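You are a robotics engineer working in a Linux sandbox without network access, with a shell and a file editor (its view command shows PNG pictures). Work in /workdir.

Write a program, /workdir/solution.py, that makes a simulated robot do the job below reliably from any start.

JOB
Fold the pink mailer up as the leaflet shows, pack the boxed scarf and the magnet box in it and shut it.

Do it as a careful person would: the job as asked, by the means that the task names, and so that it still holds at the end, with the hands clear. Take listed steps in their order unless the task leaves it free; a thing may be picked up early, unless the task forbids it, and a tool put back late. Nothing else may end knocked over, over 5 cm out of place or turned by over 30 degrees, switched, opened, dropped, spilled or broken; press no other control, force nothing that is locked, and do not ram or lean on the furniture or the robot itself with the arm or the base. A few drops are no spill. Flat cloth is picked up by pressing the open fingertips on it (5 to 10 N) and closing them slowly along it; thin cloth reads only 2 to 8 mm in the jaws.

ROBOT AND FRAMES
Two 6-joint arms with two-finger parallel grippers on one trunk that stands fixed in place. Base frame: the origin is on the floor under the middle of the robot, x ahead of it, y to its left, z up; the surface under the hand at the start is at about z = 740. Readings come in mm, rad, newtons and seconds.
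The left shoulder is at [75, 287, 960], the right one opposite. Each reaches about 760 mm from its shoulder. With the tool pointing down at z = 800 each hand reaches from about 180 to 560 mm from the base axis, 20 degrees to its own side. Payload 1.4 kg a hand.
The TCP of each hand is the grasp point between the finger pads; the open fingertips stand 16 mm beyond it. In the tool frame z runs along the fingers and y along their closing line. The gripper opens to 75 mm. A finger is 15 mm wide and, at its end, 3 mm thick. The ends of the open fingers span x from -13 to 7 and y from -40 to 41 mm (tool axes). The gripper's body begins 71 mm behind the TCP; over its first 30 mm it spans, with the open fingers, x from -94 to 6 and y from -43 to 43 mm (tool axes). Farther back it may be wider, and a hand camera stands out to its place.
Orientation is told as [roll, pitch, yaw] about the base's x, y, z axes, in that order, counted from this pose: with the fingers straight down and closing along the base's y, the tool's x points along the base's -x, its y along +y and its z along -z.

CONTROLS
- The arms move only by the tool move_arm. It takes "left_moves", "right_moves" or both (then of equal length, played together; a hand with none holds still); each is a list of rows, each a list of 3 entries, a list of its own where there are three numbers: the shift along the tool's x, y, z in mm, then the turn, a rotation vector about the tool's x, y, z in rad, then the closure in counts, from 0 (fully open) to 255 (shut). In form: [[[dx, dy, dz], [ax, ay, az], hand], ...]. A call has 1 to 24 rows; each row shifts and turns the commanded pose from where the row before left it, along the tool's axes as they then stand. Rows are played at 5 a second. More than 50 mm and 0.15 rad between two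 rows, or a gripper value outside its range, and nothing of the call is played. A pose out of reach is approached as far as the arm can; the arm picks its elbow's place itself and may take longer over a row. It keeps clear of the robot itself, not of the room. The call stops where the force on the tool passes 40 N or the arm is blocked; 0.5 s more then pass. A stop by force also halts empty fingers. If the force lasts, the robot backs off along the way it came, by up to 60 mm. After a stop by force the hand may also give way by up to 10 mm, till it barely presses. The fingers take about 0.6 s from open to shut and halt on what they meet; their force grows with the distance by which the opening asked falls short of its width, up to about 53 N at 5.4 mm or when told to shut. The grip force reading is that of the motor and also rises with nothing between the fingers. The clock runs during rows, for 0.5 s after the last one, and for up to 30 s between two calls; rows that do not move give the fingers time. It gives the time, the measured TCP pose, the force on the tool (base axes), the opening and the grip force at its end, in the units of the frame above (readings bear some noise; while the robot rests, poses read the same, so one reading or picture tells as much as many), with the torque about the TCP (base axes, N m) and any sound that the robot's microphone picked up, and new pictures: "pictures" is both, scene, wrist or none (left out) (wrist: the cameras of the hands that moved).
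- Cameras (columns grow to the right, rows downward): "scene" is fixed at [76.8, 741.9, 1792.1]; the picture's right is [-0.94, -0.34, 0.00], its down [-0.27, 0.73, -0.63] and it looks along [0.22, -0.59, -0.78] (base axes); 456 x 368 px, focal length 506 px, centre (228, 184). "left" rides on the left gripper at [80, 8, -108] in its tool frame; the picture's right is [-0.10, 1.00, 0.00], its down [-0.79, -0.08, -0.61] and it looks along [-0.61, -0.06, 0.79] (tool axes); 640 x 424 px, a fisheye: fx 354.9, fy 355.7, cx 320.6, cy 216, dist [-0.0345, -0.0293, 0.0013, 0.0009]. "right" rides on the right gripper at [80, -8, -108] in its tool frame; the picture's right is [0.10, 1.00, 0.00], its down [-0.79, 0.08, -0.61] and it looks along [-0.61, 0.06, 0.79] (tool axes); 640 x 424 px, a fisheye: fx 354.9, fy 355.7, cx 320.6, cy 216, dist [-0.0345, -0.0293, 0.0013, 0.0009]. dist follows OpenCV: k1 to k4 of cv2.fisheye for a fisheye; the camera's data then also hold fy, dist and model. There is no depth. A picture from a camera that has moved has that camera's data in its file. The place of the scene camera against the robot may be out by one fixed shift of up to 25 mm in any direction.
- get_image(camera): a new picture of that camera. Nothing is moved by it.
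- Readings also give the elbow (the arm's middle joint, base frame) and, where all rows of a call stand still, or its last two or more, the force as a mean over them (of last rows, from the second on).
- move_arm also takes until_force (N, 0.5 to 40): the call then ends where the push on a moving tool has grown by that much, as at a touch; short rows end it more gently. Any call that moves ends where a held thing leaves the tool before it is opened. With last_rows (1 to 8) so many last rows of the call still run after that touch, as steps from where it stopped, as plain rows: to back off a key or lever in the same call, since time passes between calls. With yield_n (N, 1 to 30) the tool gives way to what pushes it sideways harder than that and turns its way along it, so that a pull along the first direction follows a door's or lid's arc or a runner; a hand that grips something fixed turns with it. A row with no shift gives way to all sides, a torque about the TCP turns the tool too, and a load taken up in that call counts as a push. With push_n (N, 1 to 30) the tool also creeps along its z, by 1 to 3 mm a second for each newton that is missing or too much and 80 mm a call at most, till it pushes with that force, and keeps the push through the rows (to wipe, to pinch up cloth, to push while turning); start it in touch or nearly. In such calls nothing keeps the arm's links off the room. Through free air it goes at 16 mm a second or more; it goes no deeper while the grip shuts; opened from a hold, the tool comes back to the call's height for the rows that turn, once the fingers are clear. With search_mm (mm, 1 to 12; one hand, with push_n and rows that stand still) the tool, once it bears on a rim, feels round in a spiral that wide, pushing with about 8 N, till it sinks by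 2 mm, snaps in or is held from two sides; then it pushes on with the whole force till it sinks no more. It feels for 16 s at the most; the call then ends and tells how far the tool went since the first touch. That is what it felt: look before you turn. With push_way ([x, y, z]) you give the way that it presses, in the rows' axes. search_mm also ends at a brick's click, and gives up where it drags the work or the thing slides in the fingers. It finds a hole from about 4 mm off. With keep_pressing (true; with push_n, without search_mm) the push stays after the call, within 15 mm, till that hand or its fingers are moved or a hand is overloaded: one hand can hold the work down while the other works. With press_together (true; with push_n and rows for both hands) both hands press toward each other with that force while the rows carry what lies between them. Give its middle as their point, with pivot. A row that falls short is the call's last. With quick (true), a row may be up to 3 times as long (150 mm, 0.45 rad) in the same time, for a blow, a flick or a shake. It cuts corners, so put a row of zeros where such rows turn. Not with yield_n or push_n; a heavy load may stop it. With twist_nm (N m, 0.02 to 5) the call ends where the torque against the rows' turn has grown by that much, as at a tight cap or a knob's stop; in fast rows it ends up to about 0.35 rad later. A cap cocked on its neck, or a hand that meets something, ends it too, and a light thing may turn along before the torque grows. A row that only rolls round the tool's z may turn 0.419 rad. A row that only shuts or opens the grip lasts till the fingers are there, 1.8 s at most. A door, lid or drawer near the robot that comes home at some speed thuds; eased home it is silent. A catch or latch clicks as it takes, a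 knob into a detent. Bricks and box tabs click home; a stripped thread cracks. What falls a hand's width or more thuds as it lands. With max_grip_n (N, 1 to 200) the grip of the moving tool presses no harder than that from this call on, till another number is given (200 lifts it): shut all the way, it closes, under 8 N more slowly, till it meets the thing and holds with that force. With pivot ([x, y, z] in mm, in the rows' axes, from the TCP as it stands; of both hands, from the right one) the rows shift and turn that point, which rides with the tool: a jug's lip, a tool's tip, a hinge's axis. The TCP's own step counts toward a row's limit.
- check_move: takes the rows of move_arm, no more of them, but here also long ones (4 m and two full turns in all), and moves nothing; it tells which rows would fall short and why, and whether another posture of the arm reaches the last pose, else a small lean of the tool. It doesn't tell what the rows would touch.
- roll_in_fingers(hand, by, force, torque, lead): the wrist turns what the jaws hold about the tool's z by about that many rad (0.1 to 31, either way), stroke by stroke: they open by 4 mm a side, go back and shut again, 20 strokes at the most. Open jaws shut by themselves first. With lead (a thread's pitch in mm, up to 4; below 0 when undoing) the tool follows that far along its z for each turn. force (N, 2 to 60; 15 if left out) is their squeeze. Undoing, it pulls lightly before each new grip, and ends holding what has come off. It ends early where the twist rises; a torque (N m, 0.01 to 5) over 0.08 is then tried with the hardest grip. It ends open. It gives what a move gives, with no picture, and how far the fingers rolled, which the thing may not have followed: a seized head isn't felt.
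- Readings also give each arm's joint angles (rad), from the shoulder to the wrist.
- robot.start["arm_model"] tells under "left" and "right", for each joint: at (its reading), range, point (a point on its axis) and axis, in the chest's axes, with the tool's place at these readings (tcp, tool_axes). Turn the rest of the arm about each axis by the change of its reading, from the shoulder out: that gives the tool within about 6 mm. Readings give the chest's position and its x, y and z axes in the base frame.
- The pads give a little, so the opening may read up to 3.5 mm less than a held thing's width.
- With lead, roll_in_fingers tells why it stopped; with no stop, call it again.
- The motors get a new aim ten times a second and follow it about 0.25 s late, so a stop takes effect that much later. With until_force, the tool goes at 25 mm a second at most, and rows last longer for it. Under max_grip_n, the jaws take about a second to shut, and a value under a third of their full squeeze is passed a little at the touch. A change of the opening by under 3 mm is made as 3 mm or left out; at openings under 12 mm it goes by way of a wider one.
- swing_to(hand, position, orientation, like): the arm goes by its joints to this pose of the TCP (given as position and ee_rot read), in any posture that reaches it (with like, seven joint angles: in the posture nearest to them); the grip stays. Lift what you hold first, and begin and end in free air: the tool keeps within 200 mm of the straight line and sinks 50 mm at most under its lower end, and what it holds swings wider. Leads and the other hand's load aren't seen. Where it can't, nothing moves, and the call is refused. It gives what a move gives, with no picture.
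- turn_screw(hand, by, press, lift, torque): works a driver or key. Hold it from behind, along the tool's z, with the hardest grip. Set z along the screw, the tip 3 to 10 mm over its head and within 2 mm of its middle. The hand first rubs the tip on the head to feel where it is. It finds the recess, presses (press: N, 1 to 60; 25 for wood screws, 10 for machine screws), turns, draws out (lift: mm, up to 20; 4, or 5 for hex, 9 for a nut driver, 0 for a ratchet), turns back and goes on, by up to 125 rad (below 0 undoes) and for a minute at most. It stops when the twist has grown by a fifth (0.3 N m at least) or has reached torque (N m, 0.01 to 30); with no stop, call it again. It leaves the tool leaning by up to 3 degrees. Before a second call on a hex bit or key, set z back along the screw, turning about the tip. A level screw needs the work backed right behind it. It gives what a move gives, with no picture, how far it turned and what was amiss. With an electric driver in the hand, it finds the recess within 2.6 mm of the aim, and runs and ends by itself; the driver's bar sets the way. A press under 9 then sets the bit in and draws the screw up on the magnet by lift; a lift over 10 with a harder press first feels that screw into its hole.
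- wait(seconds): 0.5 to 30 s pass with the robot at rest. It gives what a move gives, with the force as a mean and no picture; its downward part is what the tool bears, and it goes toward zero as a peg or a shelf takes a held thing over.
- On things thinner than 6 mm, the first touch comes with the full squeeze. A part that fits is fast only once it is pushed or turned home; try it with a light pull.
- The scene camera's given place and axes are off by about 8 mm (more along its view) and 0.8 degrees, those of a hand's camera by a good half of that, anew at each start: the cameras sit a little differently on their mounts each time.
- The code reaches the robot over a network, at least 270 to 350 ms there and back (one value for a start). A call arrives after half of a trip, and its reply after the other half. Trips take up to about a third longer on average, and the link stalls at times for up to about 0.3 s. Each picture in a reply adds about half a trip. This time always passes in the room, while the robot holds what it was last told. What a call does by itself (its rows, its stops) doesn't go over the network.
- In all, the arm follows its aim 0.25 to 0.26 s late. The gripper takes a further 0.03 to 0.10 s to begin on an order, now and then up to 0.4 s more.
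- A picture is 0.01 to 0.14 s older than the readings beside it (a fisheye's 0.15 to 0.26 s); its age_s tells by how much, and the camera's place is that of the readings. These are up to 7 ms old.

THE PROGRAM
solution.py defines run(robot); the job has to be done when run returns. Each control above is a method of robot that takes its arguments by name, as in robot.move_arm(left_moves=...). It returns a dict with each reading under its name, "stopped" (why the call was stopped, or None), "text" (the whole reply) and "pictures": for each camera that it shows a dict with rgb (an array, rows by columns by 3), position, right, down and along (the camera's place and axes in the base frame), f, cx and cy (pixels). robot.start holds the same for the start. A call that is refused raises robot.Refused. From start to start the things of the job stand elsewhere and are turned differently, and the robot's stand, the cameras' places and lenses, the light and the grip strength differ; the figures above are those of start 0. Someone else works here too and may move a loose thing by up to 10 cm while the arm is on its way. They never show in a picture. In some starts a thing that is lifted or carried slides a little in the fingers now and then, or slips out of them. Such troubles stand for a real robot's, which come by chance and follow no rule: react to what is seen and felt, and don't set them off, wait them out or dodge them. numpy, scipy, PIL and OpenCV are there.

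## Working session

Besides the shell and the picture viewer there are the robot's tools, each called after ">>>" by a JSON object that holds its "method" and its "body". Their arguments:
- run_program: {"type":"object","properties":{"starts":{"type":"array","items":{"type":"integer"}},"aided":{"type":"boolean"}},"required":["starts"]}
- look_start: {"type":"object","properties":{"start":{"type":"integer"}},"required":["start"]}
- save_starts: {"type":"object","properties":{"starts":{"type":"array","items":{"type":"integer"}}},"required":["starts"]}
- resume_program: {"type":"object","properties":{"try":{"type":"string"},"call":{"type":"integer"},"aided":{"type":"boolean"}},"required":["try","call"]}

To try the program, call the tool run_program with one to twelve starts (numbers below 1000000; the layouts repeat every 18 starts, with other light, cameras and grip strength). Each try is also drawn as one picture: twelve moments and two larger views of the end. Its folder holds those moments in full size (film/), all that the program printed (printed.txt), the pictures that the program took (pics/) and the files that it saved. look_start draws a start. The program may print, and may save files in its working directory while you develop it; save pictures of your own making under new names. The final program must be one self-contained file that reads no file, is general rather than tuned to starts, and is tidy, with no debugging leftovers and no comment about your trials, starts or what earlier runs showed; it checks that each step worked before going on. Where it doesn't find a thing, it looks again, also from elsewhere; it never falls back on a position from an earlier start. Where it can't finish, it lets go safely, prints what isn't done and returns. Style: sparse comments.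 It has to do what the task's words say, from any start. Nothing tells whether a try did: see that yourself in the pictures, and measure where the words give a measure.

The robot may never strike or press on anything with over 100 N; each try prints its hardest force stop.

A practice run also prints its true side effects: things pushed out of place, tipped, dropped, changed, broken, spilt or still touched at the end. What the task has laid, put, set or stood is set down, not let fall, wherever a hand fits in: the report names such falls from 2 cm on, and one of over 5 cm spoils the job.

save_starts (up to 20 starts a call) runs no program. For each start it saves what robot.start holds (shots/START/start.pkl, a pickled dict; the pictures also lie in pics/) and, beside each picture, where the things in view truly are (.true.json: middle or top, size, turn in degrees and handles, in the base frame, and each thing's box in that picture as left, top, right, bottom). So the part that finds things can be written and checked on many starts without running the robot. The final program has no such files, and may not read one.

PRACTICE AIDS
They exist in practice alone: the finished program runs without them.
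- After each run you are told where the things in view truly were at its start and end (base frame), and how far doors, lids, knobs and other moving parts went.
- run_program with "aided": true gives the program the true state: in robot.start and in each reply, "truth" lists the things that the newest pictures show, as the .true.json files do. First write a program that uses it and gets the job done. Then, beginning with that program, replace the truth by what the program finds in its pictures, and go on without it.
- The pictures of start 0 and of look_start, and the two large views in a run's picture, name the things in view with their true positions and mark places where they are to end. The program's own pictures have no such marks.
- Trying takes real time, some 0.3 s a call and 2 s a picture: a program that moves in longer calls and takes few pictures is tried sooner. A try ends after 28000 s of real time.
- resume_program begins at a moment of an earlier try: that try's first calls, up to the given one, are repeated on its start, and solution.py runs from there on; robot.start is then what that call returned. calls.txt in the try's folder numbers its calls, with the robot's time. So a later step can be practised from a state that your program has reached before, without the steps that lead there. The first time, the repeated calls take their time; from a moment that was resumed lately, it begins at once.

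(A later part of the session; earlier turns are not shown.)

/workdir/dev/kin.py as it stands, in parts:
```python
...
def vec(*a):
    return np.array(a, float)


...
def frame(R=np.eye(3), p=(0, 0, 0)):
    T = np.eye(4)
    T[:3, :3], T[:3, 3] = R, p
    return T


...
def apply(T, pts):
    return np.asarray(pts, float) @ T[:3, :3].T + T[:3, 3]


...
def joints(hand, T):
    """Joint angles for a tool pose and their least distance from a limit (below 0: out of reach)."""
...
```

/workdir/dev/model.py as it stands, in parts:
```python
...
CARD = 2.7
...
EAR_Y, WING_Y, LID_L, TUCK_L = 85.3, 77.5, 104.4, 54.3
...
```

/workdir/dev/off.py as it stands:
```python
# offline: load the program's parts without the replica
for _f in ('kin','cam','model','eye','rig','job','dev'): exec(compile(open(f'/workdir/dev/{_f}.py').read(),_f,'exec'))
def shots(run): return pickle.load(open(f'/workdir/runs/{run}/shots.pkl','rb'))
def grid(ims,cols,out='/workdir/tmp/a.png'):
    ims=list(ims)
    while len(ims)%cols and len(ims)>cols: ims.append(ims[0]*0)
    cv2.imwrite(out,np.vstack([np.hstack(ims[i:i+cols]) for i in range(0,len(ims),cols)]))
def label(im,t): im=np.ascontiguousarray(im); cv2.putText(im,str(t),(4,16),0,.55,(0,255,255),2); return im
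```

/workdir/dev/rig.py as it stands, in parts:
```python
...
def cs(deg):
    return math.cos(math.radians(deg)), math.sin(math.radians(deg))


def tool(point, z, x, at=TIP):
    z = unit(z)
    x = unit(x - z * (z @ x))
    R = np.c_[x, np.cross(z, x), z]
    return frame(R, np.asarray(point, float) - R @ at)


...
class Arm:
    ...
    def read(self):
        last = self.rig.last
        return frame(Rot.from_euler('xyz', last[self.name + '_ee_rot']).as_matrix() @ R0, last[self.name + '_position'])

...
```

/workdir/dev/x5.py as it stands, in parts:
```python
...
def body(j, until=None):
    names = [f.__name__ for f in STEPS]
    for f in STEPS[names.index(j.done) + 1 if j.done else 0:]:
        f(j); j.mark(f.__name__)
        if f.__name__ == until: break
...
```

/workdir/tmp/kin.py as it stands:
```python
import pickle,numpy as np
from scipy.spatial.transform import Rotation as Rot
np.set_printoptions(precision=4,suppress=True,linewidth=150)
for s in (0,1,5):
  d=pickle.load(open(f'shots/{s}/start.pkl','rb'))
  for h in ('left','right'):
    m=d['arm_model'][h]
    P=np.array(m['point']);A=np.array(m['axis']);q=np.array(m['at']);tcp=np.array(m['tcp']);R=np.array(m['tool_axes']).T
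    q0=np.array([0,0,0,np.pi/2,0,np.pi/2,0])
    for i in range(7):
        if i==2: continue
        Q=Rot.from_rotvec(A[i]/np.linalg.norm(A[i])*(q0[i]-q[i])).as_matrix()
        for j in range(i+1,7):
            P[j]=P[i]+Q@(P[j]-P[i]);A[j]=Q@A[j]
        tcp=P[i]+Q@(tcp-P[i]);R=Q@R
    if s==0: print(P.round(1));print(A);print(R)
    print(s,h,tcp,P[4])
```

```bash
cd /workdir && cat > tmp/reach.py <<'E'
exec(open('/workdir/dev/off.py').read())
def wall_axes(end, a):
    c, s = cs(a)
    return vec(end * c, 0, s), vec(-end * s, 0, c)
def on(end,a,E,k,r,flip=1):
    u, n = wall_axes(end, a)
    d = cs(E)[0] * vec(0, 1, 0) + cs(E)[1] * n
    return tool(vec(54 * end, EAR_Y, CARD / 2) + r * u + 14 * d, -(d + k * u), -end * u*flip)
def info(M,T):
    q,s=joints('left',frame(np.eye(3),[*M,740])@T)
    cam=apply(T,[(x,y,z) for x in (63,96) for y in (-10,26) for z in (-132,-102)]); body=apply(T,[(x,y,z) for x in (-95,6) for y in (-45,45) for z in (-87,-57)])
    return f'{s:5.2f}/r{np.degrees(q[5]):4.0f}/z{min(cam[:,2].min(),body[:,2].min()):3.0f}'
for M in [(381,30),(436,20),(436,80)]:
    print(M)
    for a,E in ((0,42),(30,42),(60,20),(80,0),(80,-35),(90,-35)):
        print('  front',a,E,' '.join(f'{k}:{info(M,on(-1,a,E,k,42))}' for k in (0,.5,1,1.5,2.5)))
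    for a,E in ((48,0),(90,0),(120,-15),(150,-30),(165,-40)):
        print('  flipd',a,E,' '.join(f'{k}:{info(M,on(-1,a,E,k,35,-1))}' for k in (0,.3,.6,1,1.5)))
E
python tmp/reach.py
```

```text
(381, 30)
  front 0 42 0: 0.65/r  12/z 25 0.5: 0.15/r  38/z 19 1:-0.60/r  51/z  3 1.5:-1.03/r  56/z-17 2.5:-1.18/r  60/z-37
  front 30 42 0: 0.65/r   9/z -6 0.5: 0.59/r  37/z 36 1: 0.28/r  53/z 56 1.5: 0.14/r  61/z 54 2.5: 0.04/r  69/z 49
  front 60 20 0: 0.25/r   0/z-54 0.5: 0.54/r  51/z-11 1: 0.52/r  69/z 23 1.5: 0.41/r  77/z 44 2.5: 0.34/r  86/z 65
  front 80 0 0:-3.18/r -10/z-62 0.5: 0.42/r  84/z-20 1: 0.43/r  93/z 16 1.5: 0.34/r  99/z 40 2.5: 0.23/r 105/z 64
  front 80 -35 0:-1.24/r 178/z-72 0.5:-0.76/r 154/z-31 1:-0.53/r 148/z  5 1.5:-0.54/r 149/z 28 2.5:-0.59/r 152/z 53
  front 90 -35 0:-1.15/r 180/z-55 0.5:-0.64/r 155/z-12 1:-0.53/r 148/z 25 1.5:-0.53/r 148/z 48 2.5:-0.55/r 150/z 73
  flipd 48 0 0:-3.34/r 138/z-48 0.3:-0.03/r -82/z-21 0.6:-0.18/r -74/z  6 1:-0.05/r -67/z 33 1.5: 0.02/r -61/z 40
  flipd 90 0 0:-3.10/r 180/z-57 0.3: 0.26/r -82/z-19 0.6: 0.52/r -74/z 17 1: 0.65/r -68/z 53 1.5: 0.72/r -64/z 82
  flipd 120 -15 0: 0.18/r  -2/z-45 0.3: 0.37/r -39/z -9 0.6: 0.56/r -48/z 23 1: 0.75/r -51/z 54 1.5: 0.73/r -52/z 67
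  flipd 150 -30 0: 0.52/r   5/z  9 0.3: 0.56/r -16/z 30 0.6: 0.66/r -29/z 35 1: 0.40/r -36/z 38 1.5: 0.11/r -41/z 30
  flipd 165 -40 0: 0.70/r   9/z 29 0.3: 0.70/r  -7/z 33 0.6: 0.56/r -19/z 24 1: 0.11/r -27/z  5 1.5:-0.35/r -33/z-11
(436, 20)
  front 0 42 0: 0.71/r  13/z 25 0.5: 0.38/r  37/z 19 1:-0.13/r  49/z  3 1.5:-0.54/r  54/z-17 2.5:-0.82/r  56/z-37
  front 30 42 0: 0.60/r  10/z -6 0.5: 0.83/r  38/z 36 1: 0.51/r  52/z 56 1.5: 0.36/r  59/z 54 2.5: 0.25/r  65/z 49
  front 60 20 0: 0.07/r   3/z-54 0.5: 0.54/r  54/z-11 1: 0.76/r  70/z 23 1.5: 0.64/r  77/z 44 2.5: 0.57/r  84/z 65
  front 80 0 0:-2.95/r -10/z-62 0.5: 0.43/r  89/z-20 1: 0.40/r  95/z 16 1.5: 0.33/r  99/z 40 2.5: 0.24/r 104/z 64
  front 80 -35 0:-1.04/r 178/z-72 0.5:-0.63/r 154/z-31 1:-0.51/r 147/z  5 1.5:-0.50/r 147/z 28 2.5:-0.53/r 148/z 53
  front 90 -35 0:-1.08/r 180/z-55 0.5:-0.65/r 155/z-12 1:-0.52/r 148/z 25 1.5:-0.50/r 146/z 48 2.5:-0.51/r 147/z 73
  flipd 48 0 0:-3.13/r 138/z-48 0.3: 0.21/r -79/z-21 0.6: 0.19/r -75/z  6 1: 0.19/r -70/z 33 1.5: 0.22/r -65/z 40
  flipd 90 0 0:-2.90/r 180/z-57 0.3: 0.26/r -77/z-19 0.6: 0.52/r -73/z 17 1: 0.78/r -69/z 53 1.5: 0.91/r -66/z 82
  flipd 120 -15 0: 0.24/r   2/z-45 0.3: 0.38/r -36/z -9 0.6: 0.56/r -48/z 23 1: 0.75/r -52/z 54 1.5: 0.56/r -53/z 67
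  flipd 150 -30 0: 0.53/r   7/z  9 0.3: 0.57/r -15/z 30 0.6: 0.63/r -28/z 35 1: 0.15/r -37/z 38 1.5:-0.35/r -41/z 30
  flipd 165 -40 0: 0.70/r  10/z 29 0.3: 0.70/r  -7/z 33 0.6: 0.33/r -19/z 24 1:-0.33/r -28/z  5 1.5:-0.61/r -33/z-11
(436, 80)
  front 0 42 0: 0.70/r  -3/z 25 0.5: 0.39/r  23/z 19 1:-0.09/r  39/z  3 1.5:-0.67/r  46/z-17 2.5:-1.08/r  50/z-37
  front 30 42 0: 0.43/r  -2/z -6 0.5: 0.81/r  24/z 36 1: 0.51/r  39/z 56 1.5: 0.32/r  47/z 54 2.5: 0.17/r  54/z 49
  front 60 20 0:-0.14/r  -8/z-54 0.5: 0.56/r  36/z-11 1: 0.79/r  55/z 23 1.5: 0.66/r  64/z 44 2.5: 0.54/r  72/z 65
  front 80 0 0:-2.93/r -10/z-62 0.5: 0.43/r  65/z-20 1: 0.68/r  79/z 16 1.5: 0.56/r  86/z 40 2.5: 0.45/r  92/z 64
  front 80 -35 0:-1.06/r-178/z-72 0.5:-0.40/r 141/z-31 1:-0.25/r 132/z  5 1.5:-0.25/r 132/z 28 2.5:-0.30/r 135/z 53
  front 90 -35 0:-1.08/r 180/z-55 0.5:-0.38/r 140/z-12 1:-0.25/r 132/z 25 1.5:-0.25/r 132/z 48 2.5:-0.29/r 135/z 73
  flipd 48 0 0:-3.11/r 138/z-48 0.3:-0.11/r-124/z-21 0.6: 0.25/r -94/z  6 1: 0.14/r -82/z 33 1.5: 0.12/r -76/z 40
  flipd 90 0 0:-2.88/r 180/z-57 0.3: 0.09/r-113/z-19 0.6: 0.43/r -94/z 17 1: 0.60/r -83/z 53 1.5: 0.71/r -77/z 82
  flipd 120 -15 0: 0.11/r -35/z-45 0.3: 0.35/r -61/z -9 0.6: 0.56/r -64/z 23 1: 0.63/r -63/z 54 1.5: 0.49/r -62/z 67
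  flipd 150 -30 0: 0.45/r -11/z  9 0.3: 0.56/r -31/z 30 0.6: 0.46/r -40/z 35 1: 0.07/r -45/z 38 1.5:-0.41/r -48/z 30
  flipd 165 -40 0: 0.65/r  -3/z 29 0.3: 0.70/r -19/z 33 0.6: 0.22/r -28/z 24 1:-0.40/r -35/z  5 1.5:-0.52/r -39/z-11
```

```bash
cd /workdir; ls; ls dev; wc -l dev/*.py; cat mk.sh; cat dev/rig.py
```

```text
dev
mk.sh
pics
runs
shots
solution.py
start0
tmp
base1.py
cam.py
dev.py
exp.py
eye.py
film.py
hdr.py
ids.py
job.py
kin.py
model.py
off.py
old
rep.py
rig.py
sheet.py
sim.py
track0.py
try.py
x1.py
x2.py
x3.py
x4.py
x5.py
   63 dev/base1.py
   33 dev/cam.py
   98 dev/dev.py
   47 dev/exp.py
  193 dev/eye.py
    6 dev/film.py
   13 dev/hdr.py
    4 dev/ids.py
   43 dev/job.py
   92 dev/kin.py
   55 dev/model.py
    8 dev/off.py
   14 dev/rep.py
  204 dev/rig.py
   13 dev/sheet.py
  197 dev/sim.py
   85 dev/track0.py
    9 dev/try.py
   25 dev/x1.py
   64 dev/x2.py
   80 dev/x3.py
   89 dev/x4.py
   65 dev/x5.py
 1500 total
cd /workdir/dev; cat kin.py cam.py model.py eye.py rig.py job.py dev.py $1.py > ../solution.py


TIP = vec(3, 0, 14.5)
UP = vec(0, 0, 1)
MIRROR = np.diag([1.0, -1.0, 1.0, 1.0])


class Trouble(Exception):
    pass


def cs(deg):
    return math.cos(math.radians(deg)), math.sin(math.radians(deg))


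def tool(point, z, x, at=TIP):
    z = unit(z)
    x = unit(x - z * (z @ x))
    R = np.c_[x, np.cross(z, x), z]
    return frame(R, np.asarray(point, float) - R @ at)


def pose(point, ahead, inward, camera, at=TIP):
    """The tool with its point `at` here, the fingers tipped ahead and inward, the camera on this bearing."""
    z = vec(math.tan(math.radians(ahead)), -math.tan(math.radians(inward)), -1)
    return tool(point, z, vec(*cs(camera), 0), at)


def shifted(T, by):
    return frame(T[:3, :3], T[:3, 3] + by)


def between(A, B, step, turn=0.12):
    w, d = rv(A[:3, :3].T @ B[:3, :3]), B[:3, 3] - A[:3, 3]
    n = max(1, math.ceil(np.linalg.norm(d) / step), math.ceil(np.linalg.norm(w) / turn))
    return [frame(A[:3, :3] @ rm(w * k / n), A[:3, 3] + d * k / n) for k in range(1, n + 1)]


def closure(opening):
    return int(round(255 * (1 - min(max(opening, 0), 75) / 75)))


class Arm:
    """Poses are in the mailer's frame, mirrored for the right arm so that +y is the arm's own side."""

    def __init__(self, rig, name):
        self.rig, self.name, self.s = rig, name, SIDE[name]
        self.offset = np.zeros(6)
        self.sag = np.zeros(6)
        self.lens = None
        self.seen = False
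        self.aim = self.read()
        self.grip = closure(self.opening)

    @property
    def opening(self):
        return self.rig.last[self.name + '_opening']

    @property
    def other(self):
        return self.rig.right if self.s > 0 else self.rig.left

    def angle(self, name):
        return self.rig.angles[name if name in PANELS else part(name, self.s)]

    def own(self, T):
        return T if self.s > 0 else MIRROR @ T @ MIRROR

    def read(self):
        last = self.rig.last
        return frame(Rot.from_euler('xyz', last[self.name + '_ee_rot']).as_matrix() @ R0, last[self.name + '_position'])

    def q(self):
        return joints(self.name, self.read())[0]

    def in_base(self):
        return links(self.name, self.q() + self.offset)[-1]

    def pose(self):
        return self.own(inv(self.rig.mailer) @ self.in_base())

    def tip(self, at=TIP):
        return apply(self.pose(), at)

    def solve(self, T):
        return joints(self.name, self.rig.mailer @ self.own(T))[0] - self.offset

    def slack(self, T):
        U = self.rig.mailer @ self.own(T)
        return min(joints(self.name, U)[1], joints(self.name, links(self.name, self.solve(T))[-1])[1])

    def route(self, poses, step):
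        out, A = [], self.aim
        for T in poses:
            if self.slack(T) < -0.03:
                raise Trouble(f'the {self.name} arm does not reach {T[:3, 3].round()}')
            q = np.clip(self.solve(T) + self.sag, LIMITS[:, 0] + .01, LIMITS[:, 1] - .01)
            B = links(self.name, q)[-1]
            leg = between(A, B, step)
            if min(joints(self.name, U)[1] for U in leg) < 0:
                q0, leg = joints(self.name, A)[0], [A]
                for t in np.linspace(0, 1, 2 + int(abs(q - q0).max() / .08))[1:]:
                    leg += between(leg[-1], links(self.name, q0 + t * (q - q0))[-1], step)
                leg = leg[1:]
            out.append(leg)
            A = B
        return out

    def go(self, *poses, **how):
        return self.rig.go({self: poses}, **how)

    def settle(self, T, tries=2, near=1.2, **how):
        """Come to rest at T, making up for sag and friction."""
        self.go(T, still=2, **how)
        for _ in range(tries):
            if np.linalg.norm(self.tip() - apply(T, TIP)) < near:
                break
            self.sag = np.clip(self.sag + 0.9 * (self.solve(T) - self.q()), -.06, .06)
            self.go(T, still=2)

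    def set_grip(self, opening, rows=2, **how):
        self.grip = closure(opening)
        return self.rig.play({self: [(self.aim, self.grip)] * rows}, **how)

    def press(self, force, by=(0, 0, 0), rows=6, **how):
        """Push on what lies below with this force while sliding by so much."""
        way = self.in_base()[:3, :3].T @ -UP
        by = self.rig.mailer[:3, :3] @ (vec(1, self.s, 1) * by)
        path = [(shifted(self.aim, by * (k + 1) / rows), self.grip) for k in range(rows)]
        return self.rig.play({self: path}, push_n=force, push_way=way.tolist(), **how)

    def level(self, by):
        """Pressing lets the robot's own aim creep down; take its height from the readings again."""
        self.aim = shifted(self.aim, UP * (self.read()[2, 3] + by - self.aim[2, 3]))

    def rise(self, by):
        self.sag = np.zeros(6)
        path = between(self.aim, shifted(self.aim, UP * by), 12)
        self.rig.play({self: [(T, self.grip) for T in path + path[-1:]]})
        self.level(1)


class Rig:
    def __init__(self, robot):
        self.robot, self.last = robot, robot.start
        self.mailer = np.eye(4)
        self.angles = dict.fromkeys(CREASES, 0.0)
        self.left, self.right = Arm(self, 'left'), Arm(self, 'right')
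        self.arms = (self.left, self.right)
        self.heard = ''

    def go(self, targets, step=30, opening=None, still=0, **how):
        """Take each arm through its poses; opening is one number or one for each pose."""
        legs = {arm: arm.route(poses, step) for arm, poses in targets.items()}
        paths = {}
        for arm, route in legs.items():
            grips = [arm.grip] * len(route) if opening is None else \
                [closure(o) for o in np.broadcast_to(opening, len(route))]
            paths[arm], before = [], arm.grip
            for leg, grip in zip(route, grips):
                paths[arm] += [(T, round(before + (grip - before) * (k + 1) / len(leg))) for k, T in enumerate(leg)]
                before = grip
        n = max(map(len, paths.values())) + still
        return self.play({arm: p + p[-1:] * (n - len(p)) for arm, p in paths.items()}, **how)

    def play(self, paths, **how):
        """Send the rows; False if the robot cut them short."""
        n = len(next(iter(paths.values())))
        for first in range(0, n, 24):
            rows = {}
            for arm, path in paths.items():
                rows[arm.name + '_moves'] = moves = []
                for T, grip in path[first:first + 24]:
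                    d = inv(arm.aim) @ T
                    moves.append([d[:3, 3].tolist(), rv(d[:3, :3]).tolist(), int(grip)])
                    arm.aim, arm.grip = T, grip
            self.last = self.robot.move_arm(**rows, pictures='none', **how)
            text = self.last['text']
            self.heard += ' '.join(line for line in text.split('\n') if 'sound' in line)
            short = bool(self.last['stopped']) or 'out of reach' in text or 'would meet' in text
            for arm in paths:
                if short:
                    arm.aim = arm.read()
                elif 'push_n' in how:
                    arm.level(-how['push_n'] / 3)
            if short:
                return False
        return True

    def fuse(self, arm, hand, drift):
        """Share what a picture told of the hand's place between the mailer's place and the arm's offsets."""
        M, q = self.mailer, arm.q()
        loose = np.radians(vec(.3, .5, .5, .9, .9, .9) if arm.seen else vec(2, 2, 2, 3, 3, 3))

        def place(x):
            return M @ frame(rz(x[2]), [x[0], x[1], 0])

        def misfit(x):
            offset = joints(arm.name, place(x) @ hand)[0] - q
            return np.r_[(offset - arm.offset) / loose, offset / .08, x / (drift * vec(1, 1, .35))]

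        self.mailer = place(least_squares(misfit, np.zeros(3), diff_step=None).x)
        arm.offset = joints(arm.name, self.mailer @ hand)[0] - q
        arm.seen = True
```

```bash
cd /workdir; cat dev/model.py dev/job.py dev/dev.py
```

```text
# The mailer's die line in its own frame: origin under the middle of the floor panel, x toward the lid.
CARD = 2.7
TABLE = 740.0
WALL_X, WALL_Y, WALL_H, TOP_W, INNER_H = 54.0, 88.0, 61.3, 7.0, 58.4
EAR_Y, WING_Y, LID_L, TUCK_L = 85.3, 77.5, 104.4, 54.3


def die_line():
    """name: (parent, point on the crease, crease axis, outline); a third number 1 starts a cut edge."""
    notch = [(-114.3 + 10.5 * math.sin(a), -10.5 * math.cos(a), 1) for a in np.linspace(0, math.pi, 7)]
    corner = [(259, 71.6, 1), (266.5, 67.3, 1), (272, 61, 1), (274, 55, 1)]
    panels = {
        'floor': (None, (0, 0), (1, 0), [(-54, -88, 0), (54, -88, 0), (54, 88, 0), (-54, 88, 0)]),
        'front': ('floor', (-54, 0), (0, 1),
                  [(-54, -85.3, 0), (-54, 85.3, 0), (-114.3, 85.3, 1)] + notch[::-1] + [(-114.3, -85.3, 0)]),
        'back': ('floor', (54, 0), (0, -1), [(54, -85.3, 0), (115.3, -85.3, 0), (115.3, 85.3, 0), (54, 85.3, 0)]),
        'lid': ('back', (115.3, 0), (0, -1), [(115.3, -77.5, 0), (219.7, -77.5, 0), (219.7, 77.5, 0), (115.3, 77.5, 0)]),
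        'tuck': ('lid', (219.7, 0), (0, -1),
                 [(219.7, -72.3, 1)] + [(x, -y, c) for x, y, c in corner] + corner[::-1] + [(219.7, 72.3, 0)])}
    half = {
        'fear': ('front', 85.3, [(-57, 85.3, 1), (-57, 130.5, 1), (-61, 134.5, 1), (-96.5, 134.5, 1), (-110.8, 110, 1),
                                 (-112.5, 85.3, 0)]),
        'bear': ('back', 85.3, [(57, 85.3, 1), (57, 130.5, 1), (61, 134.5, 1), (97.2, 134.5, 1), (111.3, 110, 1),
                                (112.8, 85.3, 0)]),
        'outer': ('floor', 88, [(-55.3, 88, 1), (-55.3, 149.3, 0), (55.3, 149.3, 1), (55.3, 88, 0)]),
        'top': ('outer', 149.3, [(-51.4, 149.3, 1), (-51.1, 156.3, 0), (51.1, 156.3, 1), (51.4, 149.3, 0)]),
        'inner': ('top', 156.3, [(-51.1, 156.3, 1), (-48.3, 214.7, 1), (-39, 214.7, 0), (-17, 214.7, 1), (17, 214.7, 0),
                                 (39, 214.7, 1), (48.3, 214.7, 1), (51.1, 156.3, 0)]),
        'wing': ('lid', 77.5, [(117.3, 77.5, 0), (119.7, 88.3, 1), (125.2, 98.6, 1), (136, 110.5, 1), (149.4, 121, 1),
                               (161.8, 128.7, 1), (194.5, 128.7, 1), (212.6, 77.5, 0)])}
    for s in (1, -1):
        for name, (parent, y, outline) in half.items():
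            panels[part(name, s)] = (part(parent, s) if parent in half else parent, (0, s * y), (s, 0),
                                     [(a, s * b, c) for a, b, c in outline])
    return panels


def part(name, s):
    return name + ('L' if s > 0 else 'R')


PANELS = die_line()
CREASES = [n for n in PANELS if n != 'floor']


def fold(angles):
    """Each panel's move from the flat blank to these crease angles (degrees)."""
    out = {'floor': np.eye(4)}
    for name in CREASES:
        parent, at, axis, _ = PANELS[name]
        R, p = rm(vec(*axis, 0) * math.radians(angles.get(name, 0))), vec(*at, CARD / 2)
        out[name] = out[parent] @ frame(R, p - R @ p)
    return out


class Job(Rig):
    def calibrate(self):
        over = pose((-30, 110, 110), 10, 15, 180)
        shots = {arm: [] for arm in self.arms}
        for opening in (75, 0):
            self.go({arm: [over] for arm in self.arms}, opening=opening, still=4)
            for arm in self.arms:
                shots[arm].append((View(self.robot.get_image(camera=arm.name)['pictures'][arm.name]), arm.opening))
        for arm in self.arms:
            arm.lens = find_lens(arm.s, shots[arm])
            self.look(arm)

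    def park(self, *arms):
        self.go({arm: [pose((-70, 230, 170), 10, 10, 150)] for arm in arms})

    def hold(self, arm, x, y, ahead, inward, camera, force=20, opening=0):
        def at(z):
            return pose((x, y, z), ahead, inward, camera)
        arm.go(at(100), at(20), opening=opening, still=2)
        self.look(arm)
        arm.settle(at(9), tries=1, near=2)
        arm.press(force, rows=8, keep_pressing=True)

    def pry(self, arm, x, edge, radius, ahead, preload, top=48):
        """Lift a flap off the table by the friction of one finger pad on its cut edge."""
        def at(gap, z):
            return pose((x, edge + gap, z), ahead, 7, 188, vec(7, 37.5, 14.5))
        arm.go(at(10, 60), at(7, 13), opening=75, still=2)
        self.look(arm)
        arm.settle(at(4, 4), tries=1)
        arm.press(3, rows=4)
        arm.press(3, by=(0, -preload, 0), rows=5)
        start, inward = shifted(arm.aim, UP), self.mailer[:3, 1] * -arm.s
        arc = [shifted(start, inward * radius * (1 - cs(a)[0]) + UP * (radius * cs(a)[1] + 2))
               for a in np.arange(1, top / 210 * radius + 1) * 210 / radius]
        self.play({arm: [(T, arm.grip) for T in arc + arc[-1:]]})
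        self.note(arm, 'pried')
        arm.sag = np.zeros(6)
        arm.go(at(14, radius * cs(top)[1] + 5), still=1)
        arm.level(0)
        self.look(arm)


# ---- development only: truth, logs, resume, replica
import pickle, sys, glob, traceback, os
np.set_printoptions(precision=1, suppress=True, linewidth=170)
TN = {'front wall': 'front', 'back wall': 'back', 'lid': 'lid', 'tuck flap': 'tuck'}
for _a, _b in (('left', 'L'), ('right', 'R')):
    TN.update({_a + ' ' + k: v + _b for k, v in (('front ear', 'fear'), ('back ear', 'bear'), ('outer wall', 'outer'), ('wall top', 'top'), ('inner wall', 'inner'), ('lid wing', 'wing'))})
IDS = {(385, 270): 0, (508, 365): 1, (441, 331): 2, (455, 356): 3, (388, 288): 4, (502, 302): 5, (438, 378): 6, (431, 229): 7, (367, 272): 8, (460, 415): 9, (496, 217): 10, (449, 257): 11, (518, 343): 12, (505, 341): 13, (527, 293): 14, (498, 335): 15, (524, 275): 16, (457, 341): 17}
def start_id(robot):
    for t in robot.start.get('truth', []):
        if t['name'] == 'boxed scarf': return IDS.get((int(t['centre'][0]), int(t['centre'][1])))
def brief(a): return ' '.join(f'{k}{v:.0f}' for k, v in a.items() if abs(v) > 1.5)
def overlay(view, camera, angles, k=2):
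    im = cv2.resize(view.rgb[..., ::-1], None, fx=k, fy=k, interpolation=cv2.INTER_CUBIC); S = Sight(view)
    i, local, _, _, pink = S.outline(camera, angles); at = S.place(camera, angles, i, local)[2]
    for p, c in zip((at + .5) * k - .5, pink): cv2.circle(im, (int(p[0] * 16), int(p[1] * 16)), 20, (255, 0, 0) if c else (0, 120, 255), -1, cv2.LINE_AA, 4)
    return im
class Tap:
    def __init__(s, robot): s.r = robot; s.start = robot.start; s.n = 0; s.Refused = robot.Refused; s.truth = {}; s.things = {}; s.eat(robot.start)
    def eat(s, r):
        if 'sim' in r: s.truth = dict(r['sim']['ang']); s.sim = r['sim']
        for t in r.get('truth', []):
            if 'now' in t: s.truth[TN[t['name'][12:]]] = t['now']
            else: s.things[t['name']] = t
    def __getattr__(s, name):
        f = getattr(s.r, name)
        if not callable(f): return f
        def call(**kw):
            r = f(**kw); s.n += 1; s.eat(r)
            for l in r['text'].split('\n'):
                if l and not l.startswith(('clock', 'left_', 'right_', 'chest', 'left joints', 'right joints', 'stops so far')) and name != 'get_image': print('   !', s.n, l[:200])
            return r
        return call
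class Dev(Job):
    AIDED = True
    def __init__(s, robot):
        s.replica = 'sim' in robot.start
        super().__init__(Tap(robot)); s.shots = []; s.states = []; s.id = start_id(robot); s.done = None; s.rng = np.random.default_rng(1)
        if not s.replica and robot.start['clock'] > 0:
            for f in sorted(glob.glob('/workdir/runs/*/states.pkl'))[::-1]:
                hit = [z for z in pickle.load(open(f, 'rb')) if abs(z['clock'] - robot.start['clock']) < .11 and np.allclose(z['pos'], robot.start['left_position'] + robot.start['right_position'], atol=.6)]
                if hit: s.restore(hit[-1]); print('resumed', f, s.done); break
            else: raise SystemExit('no state')
    def state(s, name):
        return dict(done=name, n=s.robot.n, id=s.id, truth=dict(s.robot.truth), things=s.robot.things, clock=s.last['clock'], pos=s.last['left_position'] + s.last['right_position'],
                    rig=pickle.dumps({k: v for k, v in s.__dict__.items() if k in s.KEEP}), arms=pickle.dumps([{k: v for k, v in a.__dict__.items() if k != 'rig'} for a in s.arms]))
    KEEP = ('mailer', 'angles', 'heard', 'home', 'items')
    def restore(s, z):
        s.__dict__.update(pickle.loads(z['rig'])); s.done, s.robot.n, s.id = z['done'], z['n'], z['id']; s.robot.truth = {**z['truth'], **s.robot.truth}; s.robot.things = {**z['things'], **s.robot.things}
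        for a, d in zip(s.arms, pickle.loads(z['arms'])): a.__dict__.update(d)
    def mark(s, name):
        s.last = s.robot.wait(seconds=.5); z = s.state(name); print(f'=== {name} call {s.robot.n} t {s.last["clock"]:.0f}', brief(s.robot.truth))
        if s.replica:
            z['sim'] = s.robot.r.dump(); print('   hits', ' '.join(f'{k}={v:.1f}' for k, v in s.robot.r.hits.items())); s.robot.r.hits.clear(); z['frame'] = len(s.robot.r.film or []); print('   frame', z['frame'])
        s.states.append(z)
    def save(s):
        if not s.replica: pickle.dump(s.states, open('states.pkl', 'wb')); pickle.dump(s.shots, open('shots.pkl', 'wb'))
    def true_mailer(s):
        if s.replica: M = s.robot.sim['M']; return frame(rz(math.degrees(math.atan2(M[1, 0], M[0, 0]))), [*M[:2, 3], 740])
        t = s.robot.things['pink mailer']; return frame(rz(t['yaw'] + 90), [*t['centre'][:2], 740])
    def where(s):
        if s.replica: M = s.robot.sim['M']; return f'M {M[:2,3].round()} {math.degrees(math.atan2(M[1,0],M[0,0])):.0f} tilt {math.degrees(math.acos(min(1,M[2,2]))):.0f}'
        t = s.robot.things.get('pink mailer'); return f"M {t['centre'][:2]} {t['yaw']+90:.0f} tilt {t['tilt']}" if t else ''
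    def note(s, arm, text='', pic=True):
        if pic and not s.replica:
            r = s.robot.get_image(camera=arm.name); s.shots.append(dict(n=s.robot.n, arm=arm.name, pic=r['pictures'][arm.name], camera=inv(s.mailer) @ arm.in_base() @ arm.lens, lens=arm.lens, truth=dict(s.robot.truth), note=text, things=dict(s.robot.things)))
        print(f' {s.robot.n} {arm.name[0]} {text} tip', arm.tip(), 'o', arm.opening, 'F', s.last[arm.name + '_contact_force'], brief(s.robot.truth), s.where())
    def survey(s):
        if not s.AIDED: return super().survey()
        s.mailer = s.true_mailer(); s.home = s.mailer.copy()
        if s.replica:
            s.go({a: [pose((-30, 110, 110), 10, 15, 180)] for a in s.arms}, still=1)
            for a in s.arms: s.look(a)
        else: s.calibrate()
    def look(s, arm, *a, **kw):
        before = arm.tip()
        if s.replica:
            s.last = s.robot.wait(seconds=.5); sim = s.robot.sim; s.angles.update(sim['ang'])
            U = inv(s.true_mailer()) @ sim['hand'][arm.name] @ frame(rm(s.rng.normal(size=3) * .003), s.rng.normal(size=3) * .5); s.fuse(arm, U, kw.get('drift', 3)); r = None
        else:
            pic = s.robot.get_image(camera=arm.name)['pictures'][arm.name]; z = dict(n=s.robot.n, arm=arm.name, pic=pic, camera=inv(s.mailer) @ arm.in_base() @ arm.lens, lens=arm.lens, truth=dict(s.robot.truth), prior=dict(s.angles), args=(a, kw), things=dict(s.robot.things))
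            s.shots.append(z)
            if s.AIDED:
                s.angles.update(s.robot.truth); A = vec(*s.angles.values()); loose = 5 if arm.seen else 15
                r = Sight(View(pic)).fit(z['camera'], A, loose, np.full(16, .5), (30, 20, 12, 8, 5, 3, 3) if arm.seen else (50, 40, 30, 20, 12, 8, 5, 3, 3))
                if r['hits'].sum() > 25: s.fuse(arm, r['camera'] @ inv(arm.lens), kw.get('drift', 3))
            else: r = s.see(arm, View(pic), *a, **kw)
            z['fit'] = r
        print(f' {s.robot.n} {arm.name[0]} look', f"{r['hits'].sum():.0f}/{r['shown'].sum():.0f}" if r else '', 'tip', arm.tip(), 'moved', arm.tip() - before, brief(s.robot.truth), s.where())
        return r
def harness(robot, body, cls=Dev):
    keep = sys.stdout; sys.stdout = open('out.txt', 'w', buffering=1); job = None
    try: job = cls(robot); body(job)
    except BaseException: traceback.print_exc(file=sys.stdout, limit=-4); print(traceback.format_exc()[-300:], file=keep)
    finally:
        if job: job.save()
        sys.stdout.close(); sys.stdout = keep
```

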